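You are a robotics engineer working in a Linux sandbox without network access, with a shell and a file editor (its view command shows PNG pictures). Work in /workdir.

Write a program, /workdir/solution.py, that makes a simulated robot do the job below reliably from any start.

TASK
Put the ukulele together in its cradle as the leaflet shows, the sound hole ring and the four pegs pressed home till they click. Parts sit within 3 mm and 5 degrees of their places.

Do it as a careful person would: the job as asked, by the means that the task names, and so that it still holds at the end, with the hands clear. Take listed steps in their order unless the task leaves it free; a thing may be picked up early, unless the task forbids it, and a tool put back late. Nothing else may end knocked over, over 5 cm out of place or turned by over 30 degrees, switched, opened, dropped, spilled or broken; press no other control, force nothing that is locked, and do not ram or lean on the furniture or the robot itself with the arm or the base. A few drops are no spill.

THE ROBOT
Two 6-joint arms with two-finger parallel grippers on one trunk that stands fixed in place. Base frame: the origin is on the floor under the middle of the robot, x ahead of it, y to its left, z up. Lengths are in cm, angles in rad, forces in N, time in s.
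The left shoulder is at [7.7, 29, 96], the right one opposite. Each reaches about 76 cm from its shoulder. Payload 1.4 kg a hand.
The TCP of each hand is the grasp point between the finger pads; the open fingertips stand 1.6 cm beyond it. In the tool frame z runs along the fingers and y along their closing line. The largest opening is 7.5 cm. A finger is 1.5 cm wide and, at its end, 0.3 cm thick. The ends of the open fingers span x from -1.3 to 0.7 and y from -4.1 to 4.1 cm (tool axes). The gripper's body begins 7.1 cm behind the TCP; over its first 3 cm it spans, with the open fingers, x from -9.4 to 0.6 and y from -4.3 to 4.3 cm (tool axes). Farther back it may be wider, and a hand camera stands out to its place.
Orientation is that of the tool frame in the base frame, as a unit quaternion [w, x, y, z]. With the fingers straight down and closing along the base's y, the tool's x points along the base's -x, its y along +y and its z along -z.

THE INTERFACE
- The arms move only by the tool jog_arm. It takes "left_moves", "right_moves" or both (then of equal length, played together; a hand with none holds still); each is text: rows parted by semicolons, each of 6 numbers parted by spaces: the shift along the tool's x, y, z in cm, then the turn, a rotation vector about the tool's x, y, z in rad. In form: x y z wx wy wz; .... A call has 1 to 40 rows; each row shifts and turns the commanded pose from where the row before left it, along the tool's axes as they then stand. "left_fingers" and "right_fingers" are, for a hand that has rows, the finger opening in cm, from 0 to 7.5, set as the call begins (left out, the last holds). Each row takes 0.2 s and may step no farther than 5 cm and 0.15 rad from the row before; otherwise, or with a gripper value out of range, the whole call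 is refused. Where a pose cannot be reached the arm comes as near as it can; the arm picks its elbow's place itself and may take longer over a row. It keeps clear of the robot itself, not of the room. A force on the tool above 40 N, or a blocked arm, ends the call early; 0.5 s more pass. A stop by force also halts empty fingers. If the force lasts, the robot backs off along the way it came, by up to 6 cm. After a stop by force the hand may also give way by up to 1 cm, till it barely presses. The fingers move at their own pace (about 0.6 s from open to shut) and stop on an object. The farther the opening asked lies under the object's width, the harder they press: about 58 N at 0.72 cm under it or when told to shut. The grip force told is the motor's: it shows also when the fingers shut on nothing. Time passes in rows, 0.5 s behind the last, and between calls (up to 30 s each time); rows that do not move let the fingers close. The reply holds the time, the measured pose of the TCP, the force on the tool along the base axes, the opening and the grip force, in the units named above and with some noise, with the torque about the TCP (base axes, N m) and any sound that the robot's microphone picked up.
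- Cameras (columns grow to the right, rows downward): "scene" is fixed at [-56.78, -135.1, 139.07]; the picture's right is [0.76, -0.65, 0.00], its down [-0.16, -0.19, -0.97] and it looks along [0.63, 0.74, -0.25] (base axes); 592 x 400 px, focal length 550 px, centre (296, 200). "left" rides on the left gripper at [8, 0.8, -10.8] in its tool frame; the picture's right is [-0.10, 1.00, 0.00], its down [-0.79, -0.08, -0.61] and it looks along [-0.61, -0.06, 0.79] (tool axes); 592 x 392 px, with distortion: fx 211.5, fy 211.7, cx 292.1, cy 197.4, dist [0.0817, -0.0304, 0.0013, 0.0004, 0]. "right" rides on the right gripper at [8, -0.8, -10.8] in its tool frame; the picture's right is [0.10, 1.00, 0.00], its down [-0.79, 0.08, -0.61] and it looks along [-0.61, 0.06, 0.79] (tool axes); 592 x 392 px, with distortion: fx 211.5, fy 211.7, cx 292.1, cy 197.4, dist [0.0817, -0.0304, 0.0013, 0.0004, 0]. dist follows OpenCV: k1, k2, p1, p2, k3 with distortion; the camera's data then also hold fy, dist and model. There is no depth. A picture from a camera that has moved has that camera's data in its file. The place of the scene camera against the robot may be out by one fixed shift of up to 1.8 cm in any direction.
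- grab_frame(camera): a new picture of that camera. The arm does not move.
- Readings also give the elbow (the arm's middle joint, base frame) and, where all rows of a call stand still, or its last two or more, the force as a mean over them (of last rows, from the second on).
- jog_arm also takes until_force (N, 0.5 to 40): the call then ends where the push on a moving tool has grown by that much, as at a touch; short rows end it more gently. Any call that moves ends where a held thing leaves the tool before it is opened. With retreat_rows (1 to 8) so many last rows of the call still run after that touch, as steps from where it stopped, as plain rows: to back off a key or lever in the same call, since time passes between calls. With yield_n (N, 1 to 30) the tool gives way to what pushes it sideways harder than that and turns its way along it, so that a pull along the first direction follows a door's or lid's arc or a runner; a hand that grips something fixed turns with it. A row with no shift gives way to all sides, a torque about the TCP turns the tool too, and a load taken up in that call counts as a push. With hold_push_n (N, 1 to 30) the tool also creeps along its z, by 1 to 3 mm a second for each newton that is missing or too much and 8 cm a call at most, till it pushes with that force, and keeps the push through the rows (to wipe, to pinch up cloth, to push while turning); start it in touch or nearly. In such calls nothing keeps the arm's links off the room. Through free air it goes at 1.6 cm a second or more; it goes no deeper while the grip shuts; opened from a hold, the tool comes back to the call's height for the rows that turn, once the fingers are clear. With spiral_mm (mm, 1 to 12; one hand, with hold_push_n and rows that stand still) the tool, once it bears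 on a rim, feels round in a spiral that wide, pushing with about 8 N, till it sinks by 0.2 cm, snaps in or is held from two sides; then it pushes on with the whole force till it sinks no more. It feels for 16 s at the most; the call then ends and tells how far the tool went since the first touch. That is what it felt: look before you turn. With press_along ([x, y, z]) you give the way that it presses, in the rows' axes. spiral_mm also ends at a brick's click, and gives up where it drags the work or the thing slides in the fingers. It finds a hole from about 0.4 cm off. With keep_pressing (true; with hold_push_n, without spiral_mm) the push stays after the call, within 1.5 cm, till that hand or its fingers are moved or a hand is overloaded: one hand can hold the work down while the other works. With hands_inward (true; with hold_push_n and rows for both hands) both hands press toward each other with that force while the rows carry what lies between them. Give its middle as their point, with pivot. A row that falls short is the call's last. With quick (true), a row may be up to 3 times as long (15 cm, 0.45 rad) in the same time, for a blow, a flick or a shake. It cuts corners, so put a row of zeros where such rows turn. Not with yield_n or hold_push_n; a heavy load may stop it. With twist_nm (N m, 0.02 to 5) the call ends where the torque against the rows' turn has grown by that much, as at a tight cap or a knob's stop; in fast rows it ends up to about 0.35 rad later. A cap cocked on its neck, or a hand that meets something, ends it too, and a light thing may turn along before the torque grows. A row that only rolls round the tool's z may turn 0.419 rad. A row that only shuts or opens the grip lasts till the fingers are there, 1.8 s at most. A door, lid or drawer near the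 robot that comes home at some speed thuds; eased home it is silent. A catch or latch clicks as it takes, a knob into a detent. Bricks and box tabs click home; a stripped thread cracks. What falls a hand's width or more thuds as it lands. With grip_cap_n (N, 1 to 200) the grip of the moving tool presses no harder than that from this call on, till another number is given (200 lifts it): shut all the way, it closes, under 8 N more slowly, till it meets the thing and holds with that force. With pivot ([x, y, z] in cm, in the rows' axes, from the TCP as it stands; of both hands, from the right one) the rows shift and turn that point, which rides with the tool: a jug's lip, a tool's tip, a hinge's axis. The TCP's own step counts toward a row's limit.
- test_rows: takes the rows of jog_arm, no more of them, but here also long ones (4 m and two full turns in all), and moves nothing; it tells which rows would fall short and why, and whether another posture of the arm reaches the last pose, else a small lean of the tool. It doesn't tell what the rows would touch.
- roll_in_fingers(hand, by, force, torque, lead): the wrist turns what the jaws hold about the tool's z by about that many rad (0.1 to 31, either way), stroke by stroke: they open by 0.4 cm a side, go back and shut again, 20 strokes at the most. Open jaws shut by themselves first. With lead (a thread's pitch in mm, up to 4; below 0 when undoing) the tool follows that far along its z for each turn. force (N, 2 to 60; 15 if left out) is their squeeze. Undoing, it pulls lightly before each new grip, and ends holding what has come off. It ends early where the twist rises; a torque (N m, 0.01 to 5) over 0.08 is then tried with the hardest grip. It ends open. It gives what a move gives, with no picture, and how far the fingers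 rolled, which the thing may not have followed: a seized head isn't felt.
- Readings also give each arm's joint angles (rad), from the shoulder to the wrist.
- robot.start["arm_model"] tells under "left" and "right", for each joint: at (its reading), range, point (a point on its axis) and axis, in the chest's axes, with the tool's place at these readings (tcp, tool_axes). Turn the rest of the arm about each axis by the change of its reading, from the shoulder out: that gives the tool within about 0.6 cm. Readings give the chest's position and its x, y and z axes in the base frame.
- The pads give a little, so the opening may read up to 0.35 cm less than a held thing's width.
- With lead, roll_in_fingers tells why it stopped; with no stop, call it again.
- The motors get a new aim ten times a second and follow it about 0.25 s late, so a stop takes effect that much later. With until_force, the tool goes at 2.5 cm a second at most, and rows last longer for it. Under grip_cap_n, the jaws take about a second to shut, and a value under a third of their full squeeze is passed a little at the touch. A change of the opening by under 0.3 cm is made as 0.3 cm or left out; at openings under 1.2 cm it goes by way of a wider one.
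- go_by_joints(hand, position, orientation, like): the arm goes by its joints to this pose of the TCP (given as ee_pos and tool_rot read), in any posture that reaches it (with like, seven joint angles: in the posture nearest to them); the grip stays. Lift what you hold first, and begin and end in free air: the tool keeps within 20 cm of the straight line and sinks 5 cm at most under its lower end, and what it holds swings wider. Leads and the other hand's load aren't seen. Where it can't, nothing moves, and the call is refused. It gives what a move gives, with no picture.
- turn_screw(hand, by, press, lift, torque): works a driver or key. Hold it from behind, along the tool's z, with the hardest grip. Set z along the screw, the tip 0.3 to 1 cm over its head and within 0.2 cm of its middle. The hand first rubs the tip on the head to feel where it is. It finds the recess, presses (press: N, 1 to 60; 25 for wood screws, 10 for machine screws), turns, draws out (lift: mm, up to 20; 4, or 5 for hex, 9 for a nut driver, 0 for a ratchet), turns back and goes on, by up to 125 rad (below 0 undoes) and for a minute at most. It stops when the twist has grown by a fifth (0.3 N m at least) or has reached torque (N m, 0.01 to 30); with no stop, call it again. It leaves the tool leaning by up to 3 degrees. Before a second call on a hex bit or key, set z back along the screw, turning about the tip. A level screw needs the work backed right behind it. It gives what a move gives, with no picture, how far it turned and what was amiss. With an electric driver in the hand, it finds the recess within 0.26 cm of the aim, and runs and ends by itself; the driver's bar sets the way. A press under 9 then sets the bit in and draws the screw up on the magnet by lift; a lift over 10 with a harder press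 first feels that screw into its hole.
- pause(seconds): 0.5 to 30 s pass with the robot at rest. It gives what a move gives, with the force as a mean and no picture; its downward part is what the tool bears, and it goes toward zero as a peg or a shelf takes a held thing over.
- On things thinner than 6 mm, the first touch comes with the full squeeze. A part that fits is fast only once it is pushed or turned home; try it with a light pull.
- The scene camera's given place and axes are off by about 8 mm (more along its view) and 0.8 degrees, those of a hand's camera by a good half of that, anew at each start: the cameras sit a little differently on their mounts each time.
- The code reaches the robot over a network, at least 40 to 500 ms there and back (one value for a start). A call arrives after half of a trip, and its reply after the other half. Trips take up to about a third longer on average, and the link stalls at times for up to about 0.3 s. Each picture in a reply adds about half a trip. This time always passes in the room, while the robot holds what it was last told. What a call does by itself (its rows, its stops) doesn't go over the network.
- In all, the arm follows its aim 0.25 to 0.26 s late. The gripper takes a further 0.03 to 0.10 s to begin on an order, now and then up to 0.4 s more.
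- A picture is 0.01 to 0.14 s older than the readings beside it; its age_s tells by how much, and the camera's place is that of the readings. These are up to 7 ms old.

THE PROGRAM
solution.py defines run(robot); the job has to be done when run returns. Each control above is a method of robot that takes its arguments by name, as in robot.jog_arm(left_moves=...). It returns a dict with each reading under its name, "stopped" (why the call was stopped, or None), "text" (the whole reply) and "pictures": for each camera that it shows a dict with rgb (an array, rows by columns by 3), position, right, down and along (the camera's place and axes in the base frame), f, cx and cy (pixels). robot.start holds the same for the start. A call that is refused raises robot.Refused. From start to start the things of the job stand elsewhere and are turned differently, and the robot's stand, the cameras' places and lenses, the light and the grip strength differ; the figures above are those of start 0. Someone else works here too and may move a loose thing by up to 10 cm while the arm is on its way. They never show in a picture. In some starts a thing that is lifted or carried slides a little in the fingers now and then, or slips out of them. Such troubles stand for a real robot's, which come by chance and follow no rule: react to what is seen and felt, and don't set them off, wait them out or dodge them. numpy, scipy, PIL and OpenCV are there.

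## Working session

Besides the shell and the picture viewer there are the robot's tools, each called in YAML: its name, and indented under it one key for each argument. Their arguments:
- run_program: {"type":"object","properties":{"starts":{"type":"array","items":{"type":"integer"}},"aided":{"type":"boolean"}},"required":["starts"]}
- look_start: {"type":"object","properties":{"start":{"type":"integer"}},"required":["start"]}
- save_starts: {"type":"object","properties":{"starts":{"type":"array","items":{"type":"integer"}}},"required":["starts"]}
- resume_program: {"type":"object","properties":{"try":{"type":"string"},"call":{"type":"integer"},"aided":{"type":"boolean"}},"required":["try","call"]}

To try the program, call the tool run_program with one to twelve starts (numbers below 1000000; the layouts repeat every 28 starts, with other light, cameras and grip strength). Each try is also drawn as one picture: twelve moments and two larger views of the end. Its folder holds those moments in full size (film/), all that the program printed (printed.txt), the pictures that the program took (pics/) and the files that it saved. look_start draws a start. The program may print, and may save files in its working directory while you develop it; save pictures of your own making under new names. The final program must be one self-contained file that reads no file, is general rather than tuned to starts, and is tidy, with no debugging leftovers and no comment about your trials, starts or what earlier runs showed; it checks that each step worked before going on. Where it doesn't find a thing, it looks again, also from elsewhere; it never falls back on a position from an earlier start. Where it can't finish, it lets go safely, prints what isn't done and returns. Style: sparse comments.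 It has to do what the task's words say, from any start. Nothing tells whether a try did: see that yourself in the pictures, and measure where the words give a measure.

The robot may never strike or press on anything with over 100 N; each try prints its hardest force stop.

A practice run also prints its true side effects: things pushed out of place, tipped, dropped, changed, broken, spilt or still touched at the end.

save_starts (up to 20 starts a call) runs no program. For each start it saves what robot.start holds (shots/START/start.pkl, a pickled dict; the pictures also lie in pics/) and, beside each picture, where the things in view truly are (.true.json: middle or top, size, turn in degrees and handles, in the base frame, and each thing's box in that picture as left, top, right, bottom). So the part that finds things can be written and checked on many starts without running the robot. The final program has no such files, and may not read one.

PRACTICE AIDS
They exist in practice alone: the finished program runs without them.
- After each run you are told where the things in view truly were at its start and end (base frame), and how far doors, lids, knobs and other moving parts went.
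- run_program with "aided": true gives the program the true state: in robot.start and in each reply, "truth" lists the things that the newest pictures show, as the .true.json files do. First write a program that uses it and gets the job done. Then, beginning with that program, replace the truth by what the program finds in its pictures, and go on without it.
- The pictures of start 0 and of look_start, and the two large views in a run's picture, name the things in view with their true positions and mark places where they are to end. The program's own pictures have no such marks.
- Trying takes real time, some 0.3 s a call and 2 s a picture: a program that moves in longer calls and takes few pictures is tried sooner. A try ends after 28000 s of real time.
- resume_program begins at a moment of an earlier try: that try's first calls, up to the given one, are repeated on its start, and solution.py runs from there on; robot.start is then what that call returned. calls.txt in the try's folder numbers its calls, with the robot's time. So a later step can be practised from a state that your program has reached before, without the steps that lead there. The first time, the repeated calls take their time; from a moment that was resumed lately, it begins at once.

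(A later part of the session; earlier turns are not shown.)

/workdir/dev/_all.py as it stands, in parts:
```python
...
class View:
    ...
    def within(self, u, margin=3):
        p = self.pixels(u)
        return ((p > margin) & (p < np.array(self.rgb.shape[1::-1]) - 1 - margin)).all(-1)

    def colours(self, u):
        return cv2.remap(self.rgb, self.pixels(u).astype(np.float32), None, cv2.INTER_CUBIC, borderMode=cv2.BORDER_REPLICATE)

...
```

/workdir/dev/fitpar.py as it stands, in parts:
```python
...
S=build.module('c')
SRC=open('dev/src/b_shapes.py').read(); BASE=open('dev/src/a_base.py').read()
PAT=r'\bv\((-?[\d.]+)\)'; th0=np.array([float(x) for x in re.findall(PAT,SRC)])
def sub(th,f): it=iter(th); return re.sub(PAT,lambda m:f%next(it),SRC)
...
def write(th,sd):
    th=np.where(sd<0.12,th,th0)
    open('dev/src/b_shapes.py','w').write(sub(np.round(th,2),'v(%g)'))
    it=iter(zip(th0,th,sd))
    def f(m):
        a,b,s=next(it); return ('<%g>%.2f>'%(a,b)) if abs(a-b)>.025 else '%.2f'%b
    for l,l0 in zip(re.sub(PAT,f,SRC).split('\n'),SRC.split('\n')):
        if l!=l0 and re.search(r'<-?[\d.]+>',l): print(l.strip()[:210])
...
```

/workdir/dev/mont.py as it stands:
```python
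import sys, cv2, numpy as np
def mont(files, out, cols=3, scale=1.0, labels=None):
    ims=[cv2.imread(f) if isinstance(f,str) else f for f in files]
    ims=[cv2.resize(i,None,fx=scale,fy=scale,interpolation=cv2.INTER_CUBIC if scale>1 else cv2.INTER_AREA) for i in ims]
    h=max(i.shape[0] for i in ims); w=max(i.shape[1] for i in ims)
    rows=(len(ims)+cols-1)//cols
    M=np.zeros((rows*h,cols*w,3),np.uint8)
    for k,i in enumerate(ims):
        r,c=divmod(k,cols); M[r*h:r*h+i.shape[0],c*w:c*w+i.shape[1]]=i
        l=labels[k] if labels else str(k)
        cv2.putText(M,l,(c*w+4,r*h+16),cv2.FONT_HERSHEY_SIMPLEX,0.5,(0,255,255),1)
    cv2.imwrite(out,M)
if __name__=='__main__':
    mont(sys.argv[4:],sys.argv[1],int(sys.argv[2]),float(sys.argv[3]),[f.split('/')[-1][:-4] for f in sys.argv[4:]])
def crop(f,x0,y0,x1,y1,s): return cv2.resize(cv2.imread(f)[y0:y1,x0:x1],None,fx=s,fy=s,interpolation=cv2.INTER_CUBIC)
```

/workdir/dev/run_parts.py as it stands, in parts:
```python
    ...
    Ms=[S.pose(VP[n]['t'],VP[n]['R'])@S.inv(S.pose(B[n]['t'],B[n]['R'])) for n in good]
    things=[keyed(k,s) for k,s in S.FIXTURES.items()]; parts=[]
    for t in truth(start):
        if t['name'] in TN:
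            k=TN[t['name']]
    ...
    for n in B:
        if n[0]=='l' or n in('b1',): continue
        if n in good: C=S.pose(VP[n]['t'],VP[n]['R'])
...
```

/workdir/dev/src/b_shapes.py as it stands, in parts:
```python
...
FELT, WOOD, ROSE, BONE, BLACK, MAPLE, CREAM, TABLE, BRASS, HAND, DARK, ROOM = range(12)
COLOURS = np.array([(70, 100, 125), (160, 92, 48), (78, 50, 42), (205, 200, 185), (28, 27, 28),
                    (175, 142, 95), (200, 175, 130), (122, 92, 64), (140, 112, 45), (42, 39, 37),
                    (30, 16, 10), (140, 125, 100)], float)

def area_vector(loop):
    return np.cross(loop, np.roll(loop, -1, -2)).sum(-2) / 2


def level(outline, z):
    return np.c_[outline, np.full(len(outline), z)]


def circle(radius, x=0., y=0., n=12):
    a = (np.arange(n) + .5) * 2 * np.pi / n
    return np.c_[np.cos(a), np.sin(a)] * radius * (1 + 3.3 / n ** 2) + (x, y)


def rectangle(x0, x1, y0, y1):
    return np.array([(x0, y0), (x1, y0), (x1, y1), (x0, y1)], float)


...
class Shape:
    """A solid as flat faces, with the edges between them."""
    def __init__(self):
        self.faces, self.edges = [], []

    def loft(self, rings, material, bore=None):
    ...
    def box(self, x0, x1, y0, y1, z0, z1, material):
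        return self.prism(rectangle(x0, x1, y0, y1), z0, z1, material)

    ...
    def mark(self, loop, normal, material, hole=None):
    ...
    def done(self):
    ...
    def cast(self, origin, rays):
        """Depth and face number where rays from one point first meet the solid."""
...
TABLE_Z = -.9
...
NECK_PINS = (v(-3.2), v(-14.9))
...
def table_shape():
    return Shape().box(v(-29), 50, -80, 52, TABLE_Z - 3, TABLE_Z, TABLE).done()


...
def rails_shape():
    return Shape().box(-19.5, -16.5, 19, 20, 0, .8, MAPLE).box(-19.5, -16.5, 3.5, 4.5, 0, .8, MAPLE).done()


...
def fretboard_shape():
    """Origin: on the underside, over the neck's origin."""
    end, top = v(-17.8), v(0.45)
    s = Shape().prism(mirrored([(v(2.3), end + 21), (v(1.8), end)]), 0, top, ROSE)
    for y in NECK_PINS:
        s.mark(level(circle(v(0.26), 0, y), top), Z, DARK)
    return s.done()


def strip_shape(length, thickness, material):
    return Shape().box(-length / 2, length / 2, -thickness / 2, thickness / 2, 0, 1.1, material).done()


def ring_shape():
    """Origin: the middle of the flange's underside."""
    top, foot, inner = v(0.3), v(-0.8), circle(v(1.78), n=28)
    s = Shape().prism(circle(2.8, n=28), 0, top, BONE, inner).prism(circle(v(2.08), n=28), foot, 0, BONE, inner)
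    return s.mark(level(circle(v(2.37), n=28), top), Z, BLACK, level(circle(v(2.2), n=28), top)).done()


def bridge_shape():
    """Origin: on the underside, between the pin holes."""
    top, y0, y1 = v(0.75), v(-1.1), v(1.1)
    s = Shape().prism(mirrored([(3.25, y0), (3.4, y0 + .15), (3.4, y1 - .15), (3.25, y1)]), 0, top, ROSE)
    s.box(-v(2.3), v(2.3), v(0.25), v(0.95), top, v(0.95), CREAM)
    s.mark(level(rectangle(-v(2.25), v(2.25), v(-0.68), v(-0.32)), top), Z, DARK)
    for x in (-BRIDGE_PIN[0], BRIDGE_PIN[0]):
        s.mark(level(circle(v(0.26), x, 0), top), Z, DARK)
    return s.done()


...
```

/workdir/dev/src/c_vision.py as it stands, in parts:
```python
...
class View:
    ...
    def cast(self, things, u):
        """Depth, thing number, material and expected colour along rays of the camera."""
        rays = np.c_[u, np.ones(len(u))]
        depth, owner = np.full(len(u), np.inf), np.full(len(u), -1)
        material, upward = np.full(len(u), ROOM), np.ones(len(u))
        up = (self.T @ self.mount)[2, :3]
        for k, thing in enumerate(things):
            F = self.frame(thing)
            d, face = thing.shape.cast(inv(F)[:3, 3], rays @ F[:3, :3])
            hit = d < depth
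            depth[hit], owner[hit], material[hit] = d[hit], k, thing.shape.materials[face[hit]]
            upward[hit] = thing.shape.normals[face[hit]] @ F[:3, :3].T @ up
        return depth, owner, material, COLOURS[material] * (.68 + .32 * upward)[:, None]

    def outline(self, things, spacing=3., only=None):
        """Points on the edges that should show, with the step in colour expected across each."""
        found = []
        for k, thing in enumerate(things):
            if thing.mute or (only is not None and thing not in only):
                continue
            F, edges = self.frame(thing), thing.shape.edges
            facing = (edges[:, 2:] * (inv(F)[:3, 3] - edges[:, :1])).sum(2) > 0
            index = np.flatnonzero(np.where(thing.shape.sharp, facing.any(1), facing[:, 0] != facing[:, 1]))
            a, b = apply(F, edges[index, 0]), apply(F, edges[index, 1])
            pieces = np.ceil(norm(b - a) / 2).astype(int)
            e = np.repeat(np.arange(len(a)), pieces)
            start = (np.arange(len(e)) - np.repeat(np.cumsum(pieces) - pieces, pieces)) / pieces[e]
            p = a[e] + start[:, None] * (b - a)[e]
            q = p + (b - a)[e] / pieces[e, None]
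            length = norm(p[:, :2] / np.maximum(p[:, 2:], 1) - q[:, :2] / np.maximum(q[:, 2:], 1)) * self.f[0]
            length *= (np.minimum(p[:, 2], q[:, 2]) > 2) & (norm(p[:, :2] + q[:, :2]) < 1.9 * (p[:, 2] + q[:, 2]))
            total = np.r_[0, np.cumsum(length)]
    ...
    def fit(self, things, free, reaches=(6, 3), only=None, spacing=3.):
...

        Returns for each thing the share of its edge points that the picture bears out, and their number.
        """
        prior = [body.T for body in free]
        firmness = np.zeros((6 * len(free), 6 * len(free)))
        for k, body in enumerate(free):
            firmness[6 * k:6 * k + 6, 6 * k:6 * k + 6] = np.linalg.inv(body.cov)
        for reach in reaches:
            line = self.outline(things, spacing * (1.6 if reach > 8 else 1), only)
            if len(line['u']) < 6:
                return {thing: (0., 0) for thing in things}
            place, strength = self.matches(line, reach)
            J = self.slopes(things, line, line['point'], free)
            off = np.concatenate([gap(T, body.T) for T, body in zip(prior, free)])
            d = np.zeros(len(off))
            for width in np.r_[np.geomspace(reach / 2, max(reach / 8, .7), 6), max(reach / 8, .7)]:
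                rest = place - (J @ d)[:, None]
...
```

View /workdir/dev/m.png

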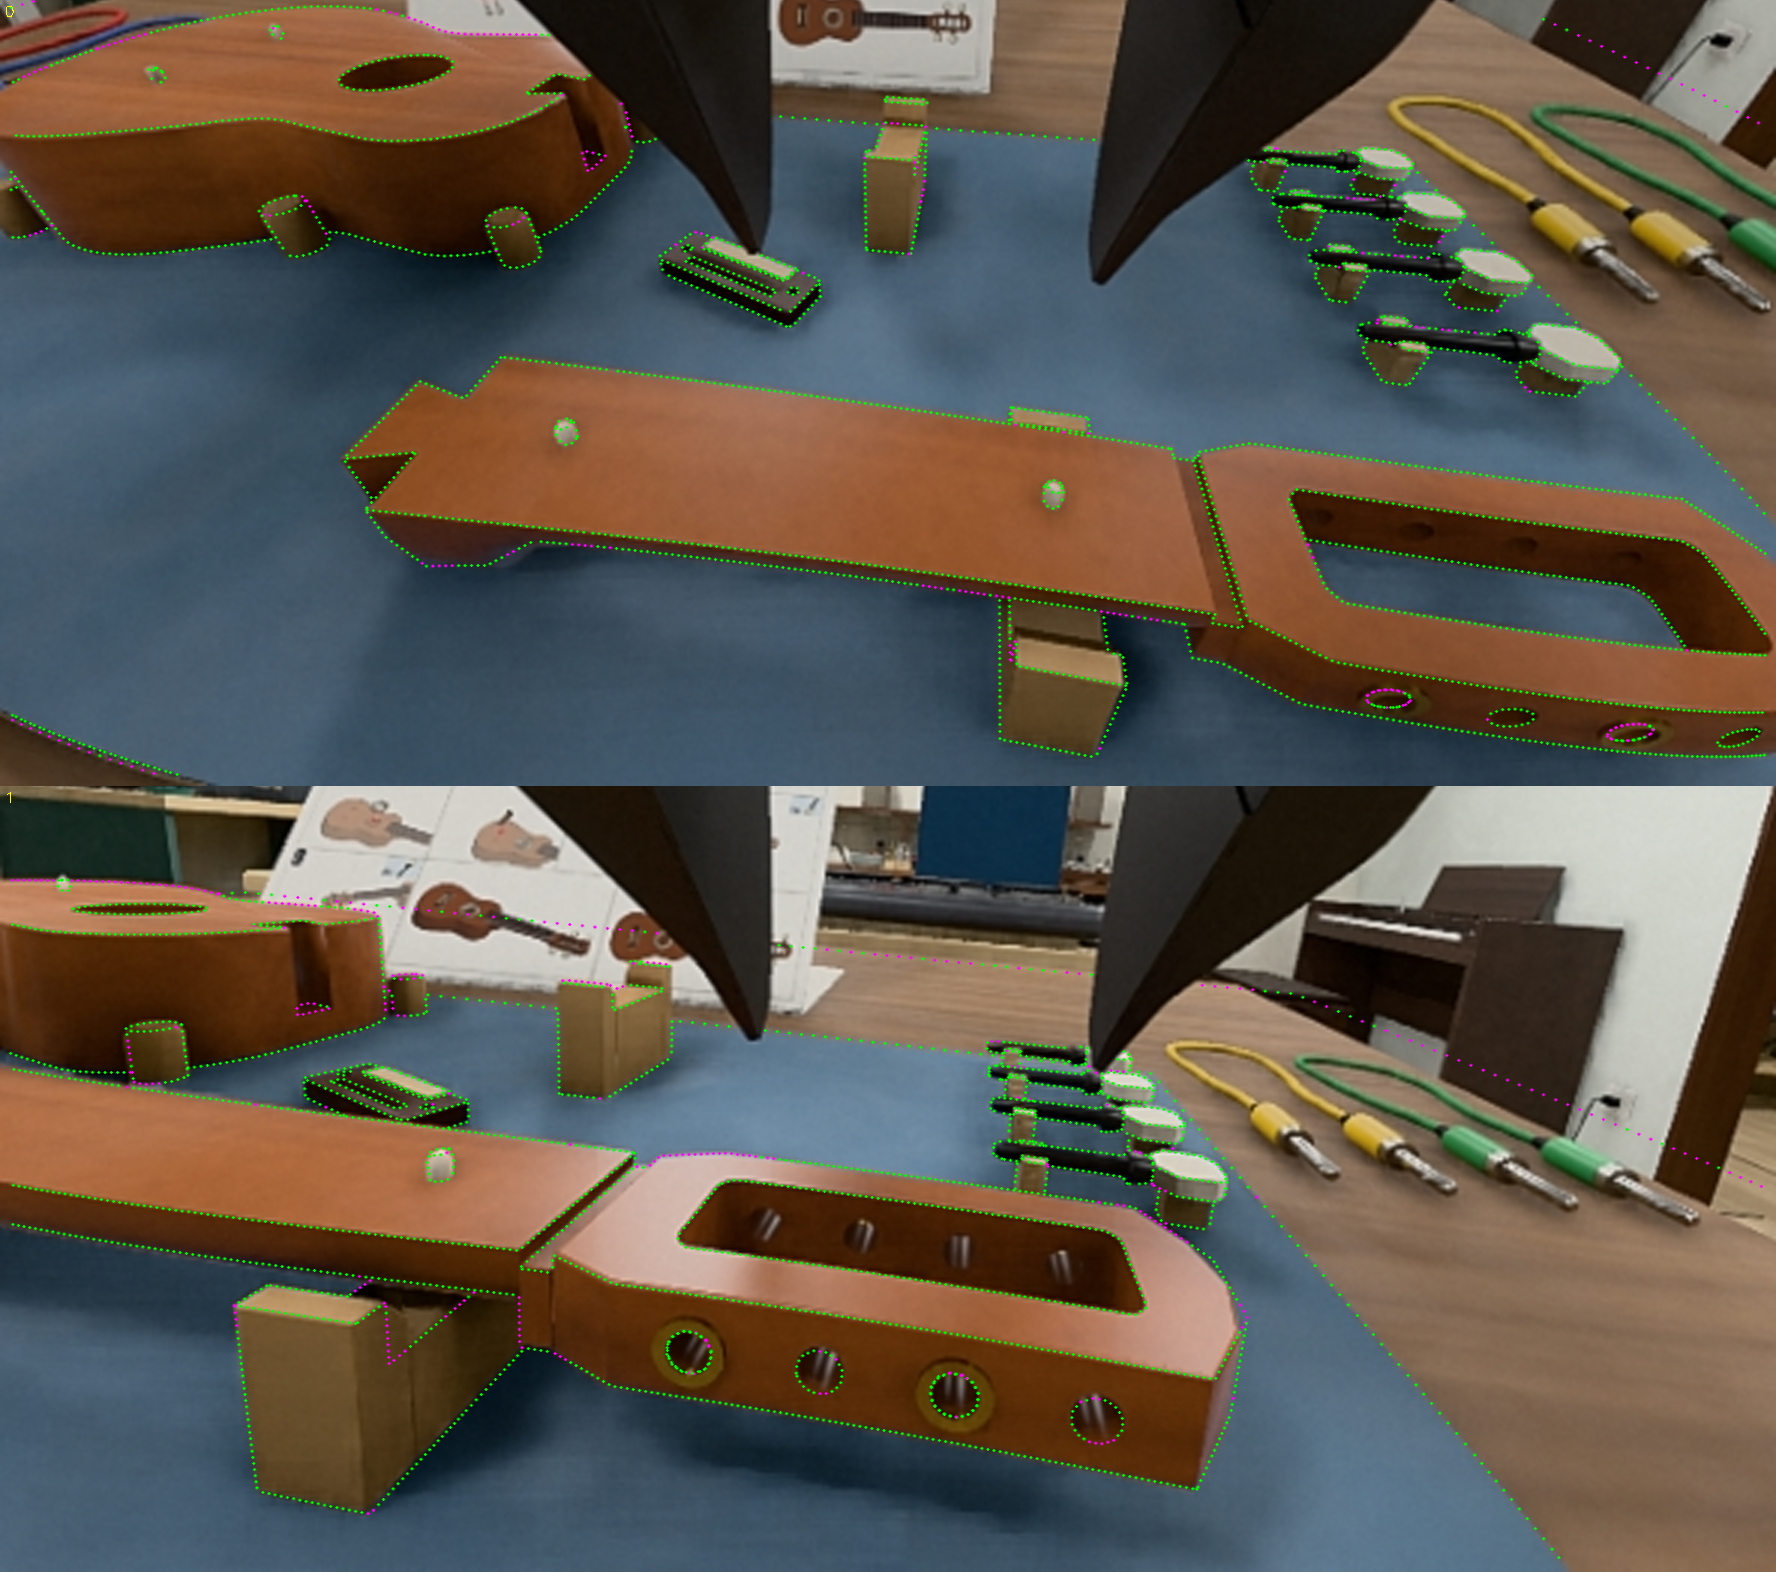

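View /workdir/dev/m2.png

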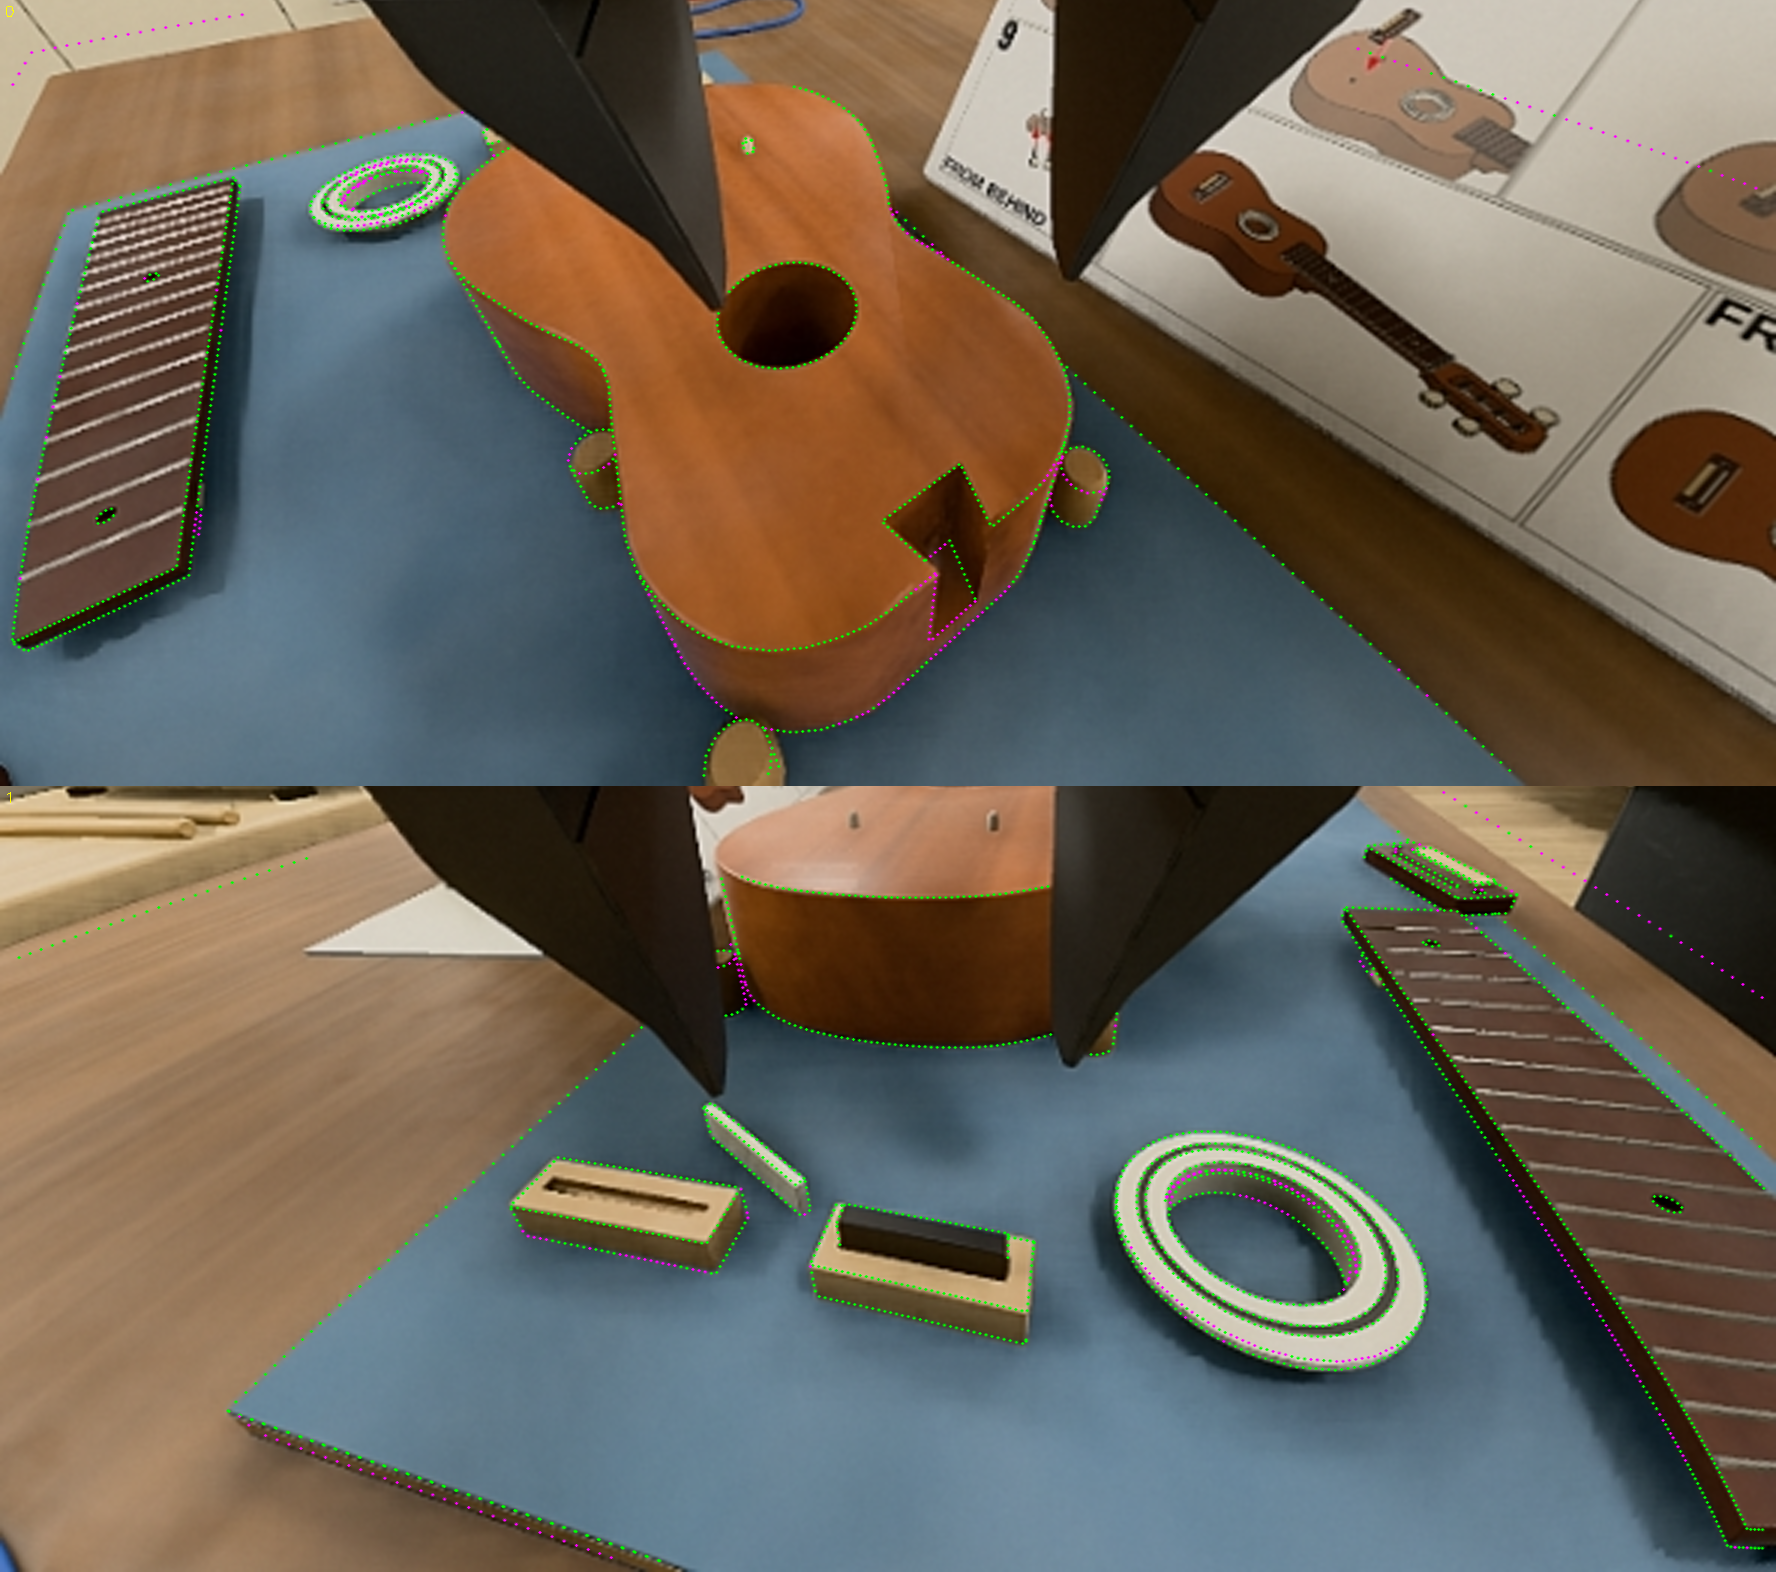

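```bash
cd /workdir; python - <<'E'
import re
s=open('dev/src/b_shapes.py').read()
s=s.replace("""    for y in NECK_PINS:
        s.mark(level(circle(v(0.26), 0, y), top), Z, DARK)
    return s.done()


def strip""","""    for y in NECK_PINS:
        s.mark(level(circle(v(0.26), 0, y), top), Z, DARK)
    half = v(0.06)
    for y in v(-17.85) + v(34.5) * (1 - 2 ** (-np.arange(1, 16) / 12)):
        s.mark(level(rectangle(-1.75, 1.75, y - half, y + half), top + .04), Z, BONE)
    return s.done()


def strip""")
s=s.replace("box(v(-29), 50, -80, 52,","box(-29, 50, -90, 60,")
s=s.replace(".box(-19.5, -16.5, 19, 20, 0, .8, MAPLE).box(-19.5, -16.5, 3.5, 4.5, 0, .8, MAPLE)",".box(-19.8, -16.2, 19, 20, 0, .8, MAPLE).box(-19.8, -16.2, 4, 5, 0, .8, MAPLE)")
open('dev/src/b_shapes.py','w').write(s)
s=open('dev/run_parts.py').read()
s=s.replace("parts=[]\n","parts=[]\n    for t in things: t.mute=t.key in('table','rails')\n").replace("n in('b1',)","n in('b1','b5','g1')")
s+='''
    acc={}
    for v,t,_ in sets:
        g=np.stack(np.meshgrid(np.arange(-1.3,1.3,.012),np.arange(-.85,.85,.012)),-1); u=g.reshape(-1,2)
        d,o,m,c=v.cast(t,u); col=v.colours(g).reshape(-1,3); M=m.reshape(g.shape[:2]).astype(np.uint8)
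        pure=(cv2.erode(M,np.ones((2,2)))==cv2.dilate(M,np.ones((2,2)))).ravel()&v.within(u)
        f=c[:,0]/S.COLOURS[m][:,0]; ref=np.median(col[pure&(m==0)],0)
        for k in range(12):
            for up in(0,1):
                q=pure&(m==k)&((f>.9) if up else (f<.75))
                if q.sum()>5: acc.setdefault((k,up),[]).append(np.median(col[q],0)*100/ref[1])
    for k in sorted(acc): print(k,np.median(acc[k],0),np.std(acc[k],0))
'''
open('dev/run_parts.py','w').write(s)
E
python dev/run_parts.py w | grep -v -e '^181' -e '^27'; python -c "
import sys; sys.path.insert(0,'dev')
from mont import *
c=lambda n,x0,y0,x1,y1: cv2.imread(f'dev/ov/{n}.png')[y0*3:y1*3,x0*3:x1*3]
mont([c('f2',0,200,592,392),c('p2',0,200,592,392)],'dev/m.png',1)"
```

```text
b0 0.86; b2 0.9; b3 0.94; b4 0.88; b6 0.83; f0 0.89; f1 0.92; f2 0.89; g0 0.47; g2 0.4; n0 0.87; n1 0.88; n2 0.93; r0 0.87; 27 neck [-16.5 -32.2   2.3] -90.0 0
c0 0.77; c1 0.84; c2 0.77; k0 0.88; k1 0.84; k2 0.83; k3 0.79; k4 0.83; k5 0.8; k6 0.8; k7 0.88; p0 0.84; p1 0.83; p2 0.86; p3 0.89; p4 0.89; 6 50638 met 0.816 rms 0.626
5 51612 met 0.826 rms 0.558
4 51655 met 0.832 rms 0.499
3 52433 met 0.825 rms 0.493
3 52465 met 0.826 rms 0.491
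2 52497 met 0.829 rms 0.473
return self.loft([level(circle(r, x, y, 8), z + h) for r, h in ((0.18, 0), (0.21, <0.33>0.37>), (<0.1>0.16>, 0.53))], BONE)
SOUND_HOLE_Y = <-3.6>-3.54>
NECK_PINS = (<-3.2>-3.29>, -14.92)
NECK_DEPTH = <4.15>4.12>
GROOVE = (-17.89, <-18.45>-18.49>)
PEG_HOLES = <-21.2>-21.11> + -2.12 * np.arange(4)
PEG_HOLE_Z = <-0.95>-1.00>
return Shape().box(-22.5, 9.5, -54, 26, <-0.15>-0.04>, 0, FELT).box(-22.45, 9.45, -53.95, 25.95, TABLE_Z, -.15, TABLE).done()
(.5, <12>11.87>), (2, <11.9>11.77>), (3.6, <11.55>11.44>), (5, <10.9>10.78>), (6.33, 9.8), (7.34, 8.4), (<7.9>7.83>, 6.8),
(<8.05>7.96>, 5.2), (<7.85>7.64>, 3.5), (<7.2>6.98>, 1.8), (<6.3>6.21>, 0), (<5.5>5.36>, -1.4), (<5.2>5.11>, -2.7), (<5.4>5.46>, -4.2),
(5.81, -6), (<6.1>6.13>, -7.8), (<5.9>5.82>, -9.2), (<5.25>5.19>, -10.4), (4.1, <-11.4>-11.37>), (2.8, <-11.95>-11.88>), (2, -12)]))
s.prism(mirrored(np.r_[side, [(<0.85>0.80>, -12), (1.18, <-10.47>-10.41>)]]), TOP - NECK_DEPTH, TOP, WOOD)
s, height, radius = Shape(), <2>2.12>, 0.71
for x, y in ((<6.1>6.22>, -2.19), (<5.5>5.65>, <-11.45>-11.38>), (<6.8>6.91>, <10.7>10.55>)):
s, fork = Shape(), mirrored([(<0.8>0.76>, 0), (0.80, <1.6>1.68>), (<0.35>0.42>, <1.6>1.69>), (.3, 1.3)])
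y0, y1, half, y2, y3, top = <-45.45>-45.25>, <-46.2>-46.06>, 0.37, <-49.9>-49.96>, <-51.3>-51.39>, 1.25
return Shape().box(x - length, x + length, 20.5 - <0.8>0.86>, 20.5 + <0.8>0.75>, 0, <1.15>1.06>, MAPLE).done()
wide, narrow, thick, floor = 2.19, <1.76>1.82>, <1.9>1.82>, <-0.4>-0.33>
s = Shape().loft([section(0, wide, <2>1.09>, NECK_DEPTH, <0.9>0.64>), section(-1.5, half(-1.5), <2>0.91>, NECK_DEPTH, 0.90),
section(-3.2, half(-3.2), 1.00, <2.3>1.73>, 0.90), section(-5, half(-5), 0.90, <1.9>1.51>, <0.9>0.93>),
section(GROOVE[0], narrow, <0.9>0.38>, <1.7>1.49>, <0.8>0.57>)], WOOD)
head = mirrored([(narrow, GROOVE[1]), (HEAD_HALF, <-19.6>-19.84>), (HEAD_HALF, <-29.05>-28.97>), (<0.9>0.79>, -30)])
half_slot, y0, y1 = <1.17>1.20>, <-20.3>-20.21>, <-28.45>-28.39>
end, top = <-17.8>-17.88>, <0.45>0.52>
s = Shape().prism(mirrored([(<2.3>2.26>, end + 21), (<1.8>1.77>, end)]), 0, top, ROSE)
s.mark(level(circle(<0.26>0.22>, 0, y), top), Z, DARK)
for y in <-17.85>-17.91> + <34.5>34.60> * (1 - 2 ** (-np.arange(1, 16) / 12)):
top, foot, inner = <0.3>0.26>, -0.78, circle(1.78, n=28)
s = Shape().prism(circle(2.8, n=28), 0, top, BONE, inner).prism(circle(<2.08>1.71>, n=28), foot, 0, BONE, inner)
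top, y0, y1 = <0.75>0.79>, -1.10, 1.08
s.box(-<2.3>2.21>, <2.3>2.14>, <0.25>0.30>, <0.95>1.03>, top, <0.95>0.91>, CREAM)
s.mark(level(circle(<0.26>0.22>, x, 0), top), Z, DARK)
turned = ((0, <0.15>0.20>), (<-0.4>-0.28>, 0.29), (<-4.2>-4.37>, <0.31>0.34>), (<-4.25>-4.39>, 0.53), (<-4.6>-4.63>, 0.53), (-5.1, <0.35>0.42>))
button = mirrored([(<0.35>0.43>, <-5.1>-5.13>), (.95, -5.71), (.95, <-6.85>-6.89>), (0.47, -7.3)])[:, ::-1]
neck_rest=crutch_shape(0, <-26.05>-26.00>, -28.05, 2.95, <2.3>2.42>, <3.9>3.74>, 4.88),
neck_stand=crutch_shape(-16.5, <-32.1>-32.01>, <-34.1>-34.05>, <2.95>2.98>, <2.3>2.49>, <2.45>2.38>, <3.45>3.48>),
peg_rests=peg_rests_shape(), nut_holder=holder_shape(-3.5, 2.29), saddle_holder=holder_shape(4, <2.7>2.67>),
SHAPES = dict(neck=neck_shape(), fretboard=fretboard_shape(), nut=strip_shape(3.6, <0.5>0.54>, BLACK), ring=ring_shape(),
bridge=bridge_shape(), saddle=strip_shape(4.4, <0.3>0.27>, BONE), peg=peg_shape())
(0, 1) [ 77.19 100.   118.45] [2.39 0.   3.21]
(1, 0) [78.58 38.81  7.98] [13.98  8.34  7.98]
(1, 1) [168.19 102.5   67.75] [21.13 22.58 28.27]
(2, 0) [24.49  8.89  4.24] [11.35  6.46  3.25]
(2, 1) [78.84 55.54 44.25] [12.09 13.02 13.76]
(3, 0) [108.2  103.93  88.82] [22.22 20.74 21.12]
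(3, 1) [192.23 186.31 172.35] [31.94 28.07 24.13]
(4, 0) [24.02 20.43  7.65] [40.96 34.27 26.33]
(4, 1) [46.77 47.44 48.19] [21.12 21.52 19.8 ]
(5, 0) [89.97 68.6  35.86] [11.98 10.74 11.18]
(5, 1) [154.8  126.54  87.26] [25.87 24.52 24.18]
(6, 1) [186.42 165.91 131.56] [17.28 17.54 19.11]
(7, 0) [77.48 65.6  51.06] [18.25 16.51 15.51]
(7, 1) [133.61 103.48  77.2 ] [18.43 20.21 21.05]
(8, 0) [91.07 62.27  6.68] [0. 0. 0.]
(9, 0) [52.31 50.87 42.  ] [11.88 10.45  9.74]
(10, 0) [70.77 36.55 12.21] [11.81  8.38  4.29]
(10, 1) [53.98 21.46  1.04] [20.36  9.95  2.55]
(11, 1) [153.49 144.01 117.43] [49.77 50.03 48.68]
```

View /workdir/dev/m.png

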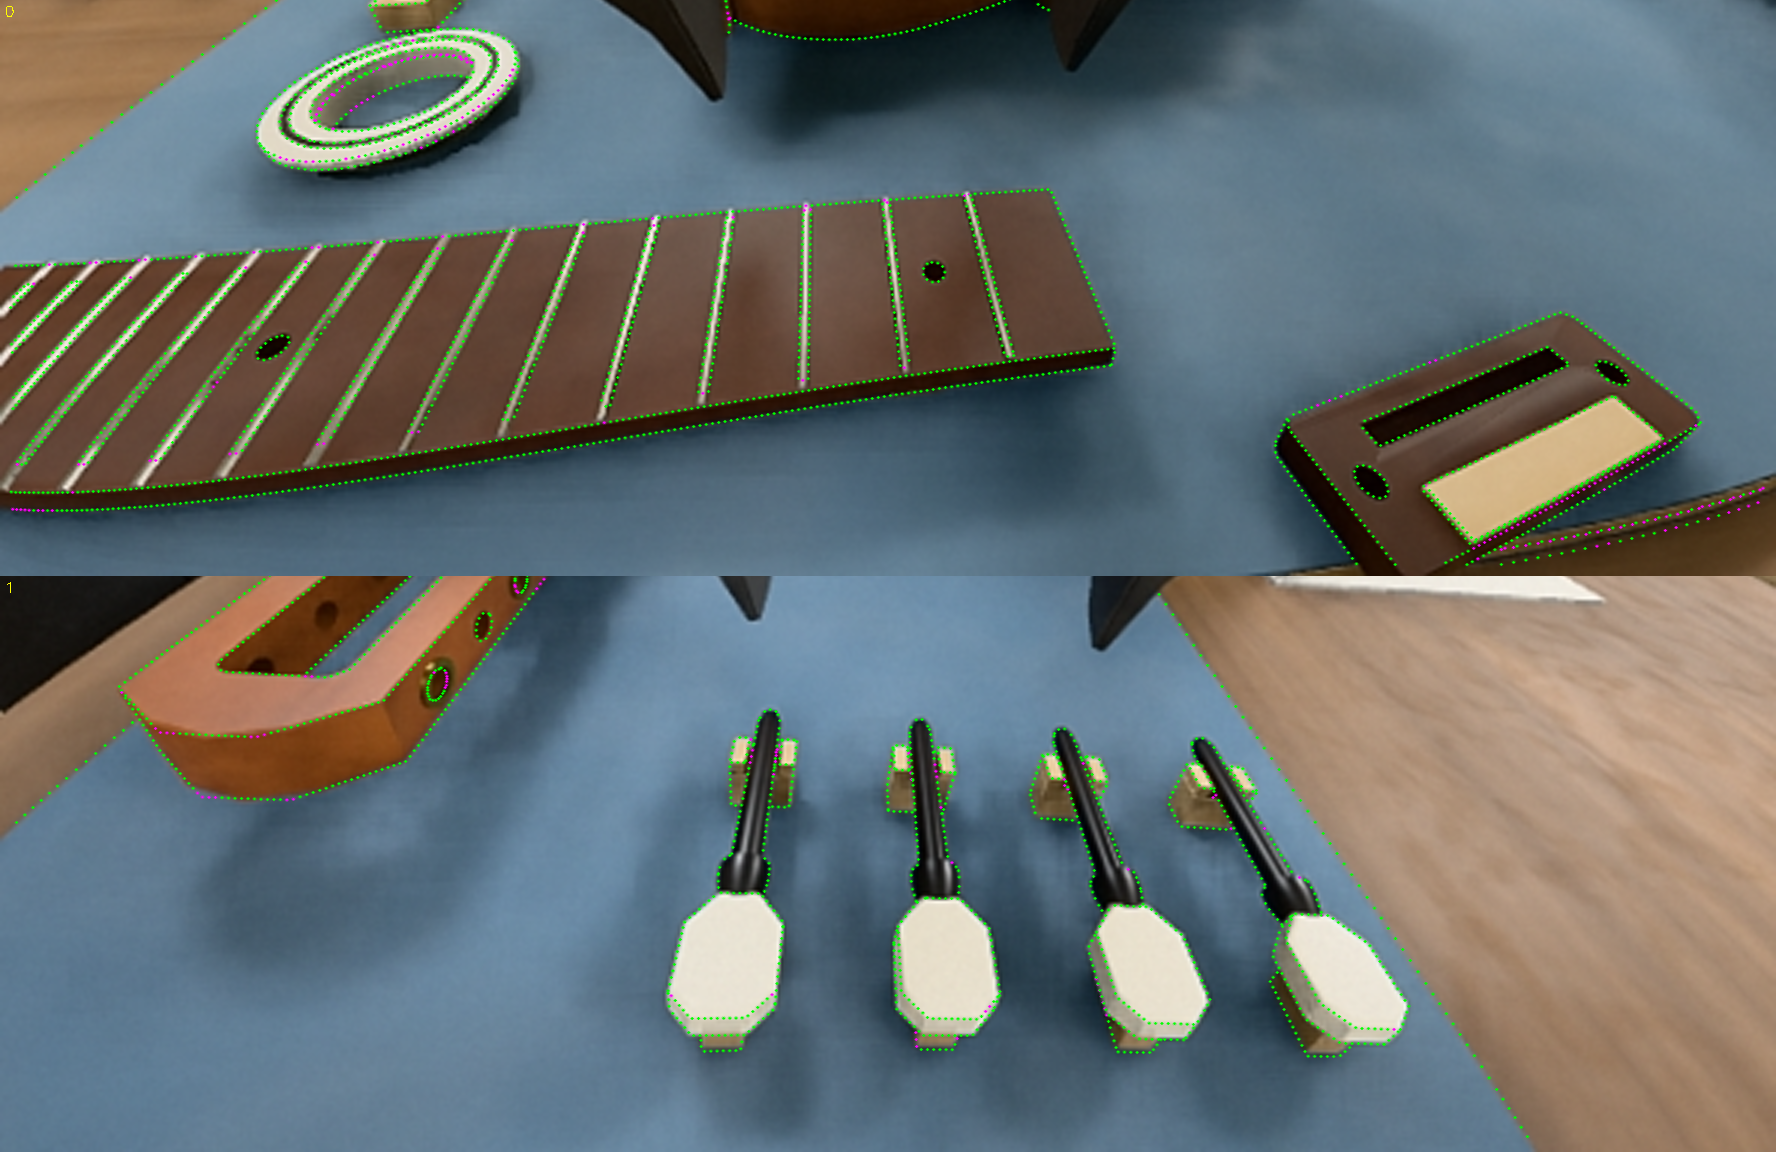

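```bash
cd /workdir; python - <<'E'
import re
s=open('dev/src/b_shapes.py').read()
a=s.index("COLOURS = "); b=s.index("def area_vector")
s=s[:a]+"""COLOURS = np.array([(77, 100, 118), (163, 93, 52), (76, 52, 42), (195, 190, 175), (38, 38, 40),
                    (157, 127, 82), (186, 166, 131), (134, 103, 77), (165, 120, 30), (58, 56, 53),
                    (36, 16, 5), (150, 140, 115)], float)


"""+s[b:]
a=s.index("    top, foot, inner = v("); b=s.index("def bridge_shape")
s=s[:a]+"""    top, foot, inner = v(0.28), v(-0.8), circle(v(1.78), n=28)
    outside = [level(circle(r, n=28), z) for r, z in ((2.08, foot), (2.08, 0), (2.8, 0), (2.8, top))]
    s = Shape().loft(outside, BONE, [level(inner, foot), level(inner, top)])
    return s.mark(level(circle(v(2.37), n=28), top), Z, BLACK, level(circle(v(2.2), n=28), top)).done()


"""+s[b:]
s=s.replace("self.faces, self.edges = [], []","self.faces, self.edges, self.bold = [], [], None")
s=s.replace("    half = v(0.06)\n","    s.bold, half = sum(map(len, s.edges)), v(0.06)\n")
s=re.sub(r"\.box\(-22.5, 9.5, -54, 26, v\([-\d.]+\), 0, FELT\).box\(.*?\)\.done",".box(-22.5, 9.5, -54, 26, TABLE_Z, 0, TABLE).mark(level(rectangle(-22.5, 9.5, -54, 26), 0), Z, FELT).done",s)
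open('dev/src/b_shapes.py','w').write(s)
print([l for l in s.split('\n') if 'bold' in l or '22.5' in l])
s=open('dev/src/c_vision.py').read()
s=s.replace("(.68 + .32 * upward)","(.56 + .44 * np.maximum(upward, -.3))")
s=s.replace("def outline(self, things, spacing=3., only=None):","def outline(self, things, spacing=3., only=None, fine=True):")
s=s.replace("facing[:, 0] != facing[:, 1]))\n","facing[:, 0] != facing[:, 1])[:None if fine else thing.shape.bold])\n")
s=s.replace("spacing * (1.6 if reach > 8 else 1), only)","spacing * (1.6 if reach > 8 else 1), only, reach < 4)")
open('dev/src/c_vision.py','w').write(s)
E
grep -n "half = v" dev/src/b_shapes.py; python dev/run_parts.py w | grep -v -e '^181' -e '^27' -e '^(' | cut -c1-250
```

```text
['        self.faces, self.edges, self.bold = [], [], None', '    return Shape().box(-22.5, 9.5, -54, 26, TABLE_Z, 0, TABLE).mark(level(rectangle(-22.5, 9.5, -54, 26), 0), Z, FELT).done()']
210:    half = v(0.08)
b0 0.8; b2 0.85; b3 0.83; b4 0.86; b6 0.83; f0 0.93; f1 0.94; f2 0.93; g0 0.48; g2 0.44; n0 0.91; n1 0.92; n2 0.91; r0 0.87; 27 neck [-16.5 -32.2   2.3] -90.0 0
c0 0.8; c1 0.83; c2 0.8; k0 0.89; k1 0.88; k2 0.91; k3 0.82; k4 0.88; k5 0.85; k6 0.83; k7 0.88; p0 0.89; p1 0.84; p2 0.86; p3 0.88; p4 0.83; 6 53887 met 0.793 rms 0.669
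5 54573 met 0.801 rms 0.599
4 54682 met 0.805 rms 0.536
3 54735 met 0.808 rms 0.527
3 54469 met 0.81 rms 0.523
2 54555 met 0.817 rms 0.501
return self.loft([level(circle(r, x, y, 8), z + h) for r, h in ((<0.18>0.22>, 0), (0.21, 0.36), (0.16, 0.52))], BONE)
NECK_DEPTH = <4.12>4.15>
PEG_HOLES = <-21.11>-21.08> + -2.12 * np.arange(4)
for x, y in ((6.21, -2.20), (5.64, <-11.38>-11.33>), (6.91, 10.54)):
s, fork = Shape(), mirrored([(0.78, 0), (0.80, <1.68>1.72>), (0.42, <1.69>1.73>), (.3, 1.3)])
y0, y1, half, y2, y3, top = <-45.25>-45.20>, -46.04, 0.38, <-49.96>-49.93>, <-51.39>-51.31>, 1.25
return Shape().box(x - length, x + length, 20.5 - <0.86>0.93>, 20.5 + 0.73, 0, 1.06, MAPLE).done()
s = Shape().loft([section(0, wide, <1.09>0.87>, NECK_DEPTH, 0.65), section(-1.5, half(-1.5), <0.91>0.56>, NECK_DEPTH, 0.90),
section(-3.2, half(-3.2), <1>0.66>, <1.73>1.53>, 0.90), section(-5, half(-5), <0.9>0.48>, <1.51>1.28>, <0.93>1.00>),
section(GROOVE[0], narrow, <0.38>0.28>, <1.49>1.57>, 0.57)], WOOD)
head = mirrored([(narrow, GROOVE[1]), (HEAD_HALF, -19.85), (HEAD_HALF, <-28.97>-28.94>), (<0.79>0.74>, -30)])
end, top = <-17.88>-17.91>, 0.52
for y in -17.92 + <34.6>34.57> * (1 - 2 ** (-np.arange(1, 16) / 12)):
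top, foot, inner = <0.28>0.32>, -0.78, circle(1.77, n=28)
turned = ((0, 0.20), (-0.27, 0.29), (-4.35, 0.34), (-4.38, 0.53), (<-4.63>-4.67>, 0.52), (-5.1, 0.41))
neck_rest=crutch_shape(0, <-26>-25.96>, -28.05, 2.93, 2.41, <3.74>3.79>, <4.88>4.92>),
neck_stand=crutch_shape(-16.5, -31.99, -34.03, 2.98, 2.49, 2.37, <3.48>3.52>),
SHAPES = dict(neck=neck_shape(), fretboard=fretboard_shape(), nut=strip_shape(3.6, <0.54>0.51>, BLACK), ring=ring_shape(),
bridge=bridge_shape(), saddle=strip_shape(4.4, <0.27>0.30>, BONE), peg=peg_shape())
```

```bash
cd /workdir; python - <<'E'
import re
s=open('dev/src/b_shapes.py').read()
s=s.replace("    half = v(0.08)\n","    s.bold, half = sum(map(len, s.edges)), .07\n")
s=s.replace("    return Shape().box(-22.5, 9.5, -54, 26, TABLE_Z, 0, TABLE).mark(level(rectangle(-22.5, 9.5, -54, 26), 0), Z, FELT).done()",
"    s = Shape().box(-22.5, 9.5, -54, 26, TABLE_Z, 0, TABLE).done()\n    s.materials[1] = FELT\n    return s")
s=re.sub(r"20.5 - v\([\d.]+\), 20.5 \+ v\([\d.]+\)","19.7, 21.3",s)
open('dev/src/b_shapes.py','w').write(s)
E
python dev/run_parts.py | grep -v -e '^181' -e '^27' -e '^(' | cut -c1-250; python -c "
import sys; sys.path.insert(0,'dev')
from mont import *
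c=lambda n,x0,y0,x1,y1: cv2.imread(f'dev/ov/{n}.png')[y0*3:y1*3,x0*3:x1*3]
mont([c('k7',0,130,592,392),c('k3',0,130,592,392)],'dev/m.png',1)
mont([crop('runs/008_start181/g1.png',220,120,370,200,6),crop('runs/008_start181/g0.png',460,60,592,250,4),crop('runs/008_start181/l3.png',150,100,450,330,3),crop('runs/008_start181/l2.png',150,100,450,330,3)],'dev/m2.png',2)"
```

```text
b0 0.83; b2 0.85; b3 0.84; b4 0.86; b6 0.79; f0 0.93; f1 0.95; f2 0.94; g0 0.78; g2 0.91; n0 0.92; n1 0.93; n2 0.93; r0 0.86; 27 neck [-16.5 -32.2   2.3] -90.0 0
c0 0.82; c1 0.86; c2 0.8; k0 0.9; k1 0.89; k2 0.92; k3 0.88; k4 0.87; k5 0.89; k6 0.83; k7 0.85; p0 0.89; p1 0.85; p2 0.85; p3 0.85; p4 0.85; 6 50667 met 0.83 rms 0.635
5 51333 met 0.837 rms 0.569
4 51398 met 0.844 rms 0.509
3 51468 met 0.848 rms 0.504
3 51476 met 0.85 rms 0.502
2 51308 met 0.855 rms 0.484
```

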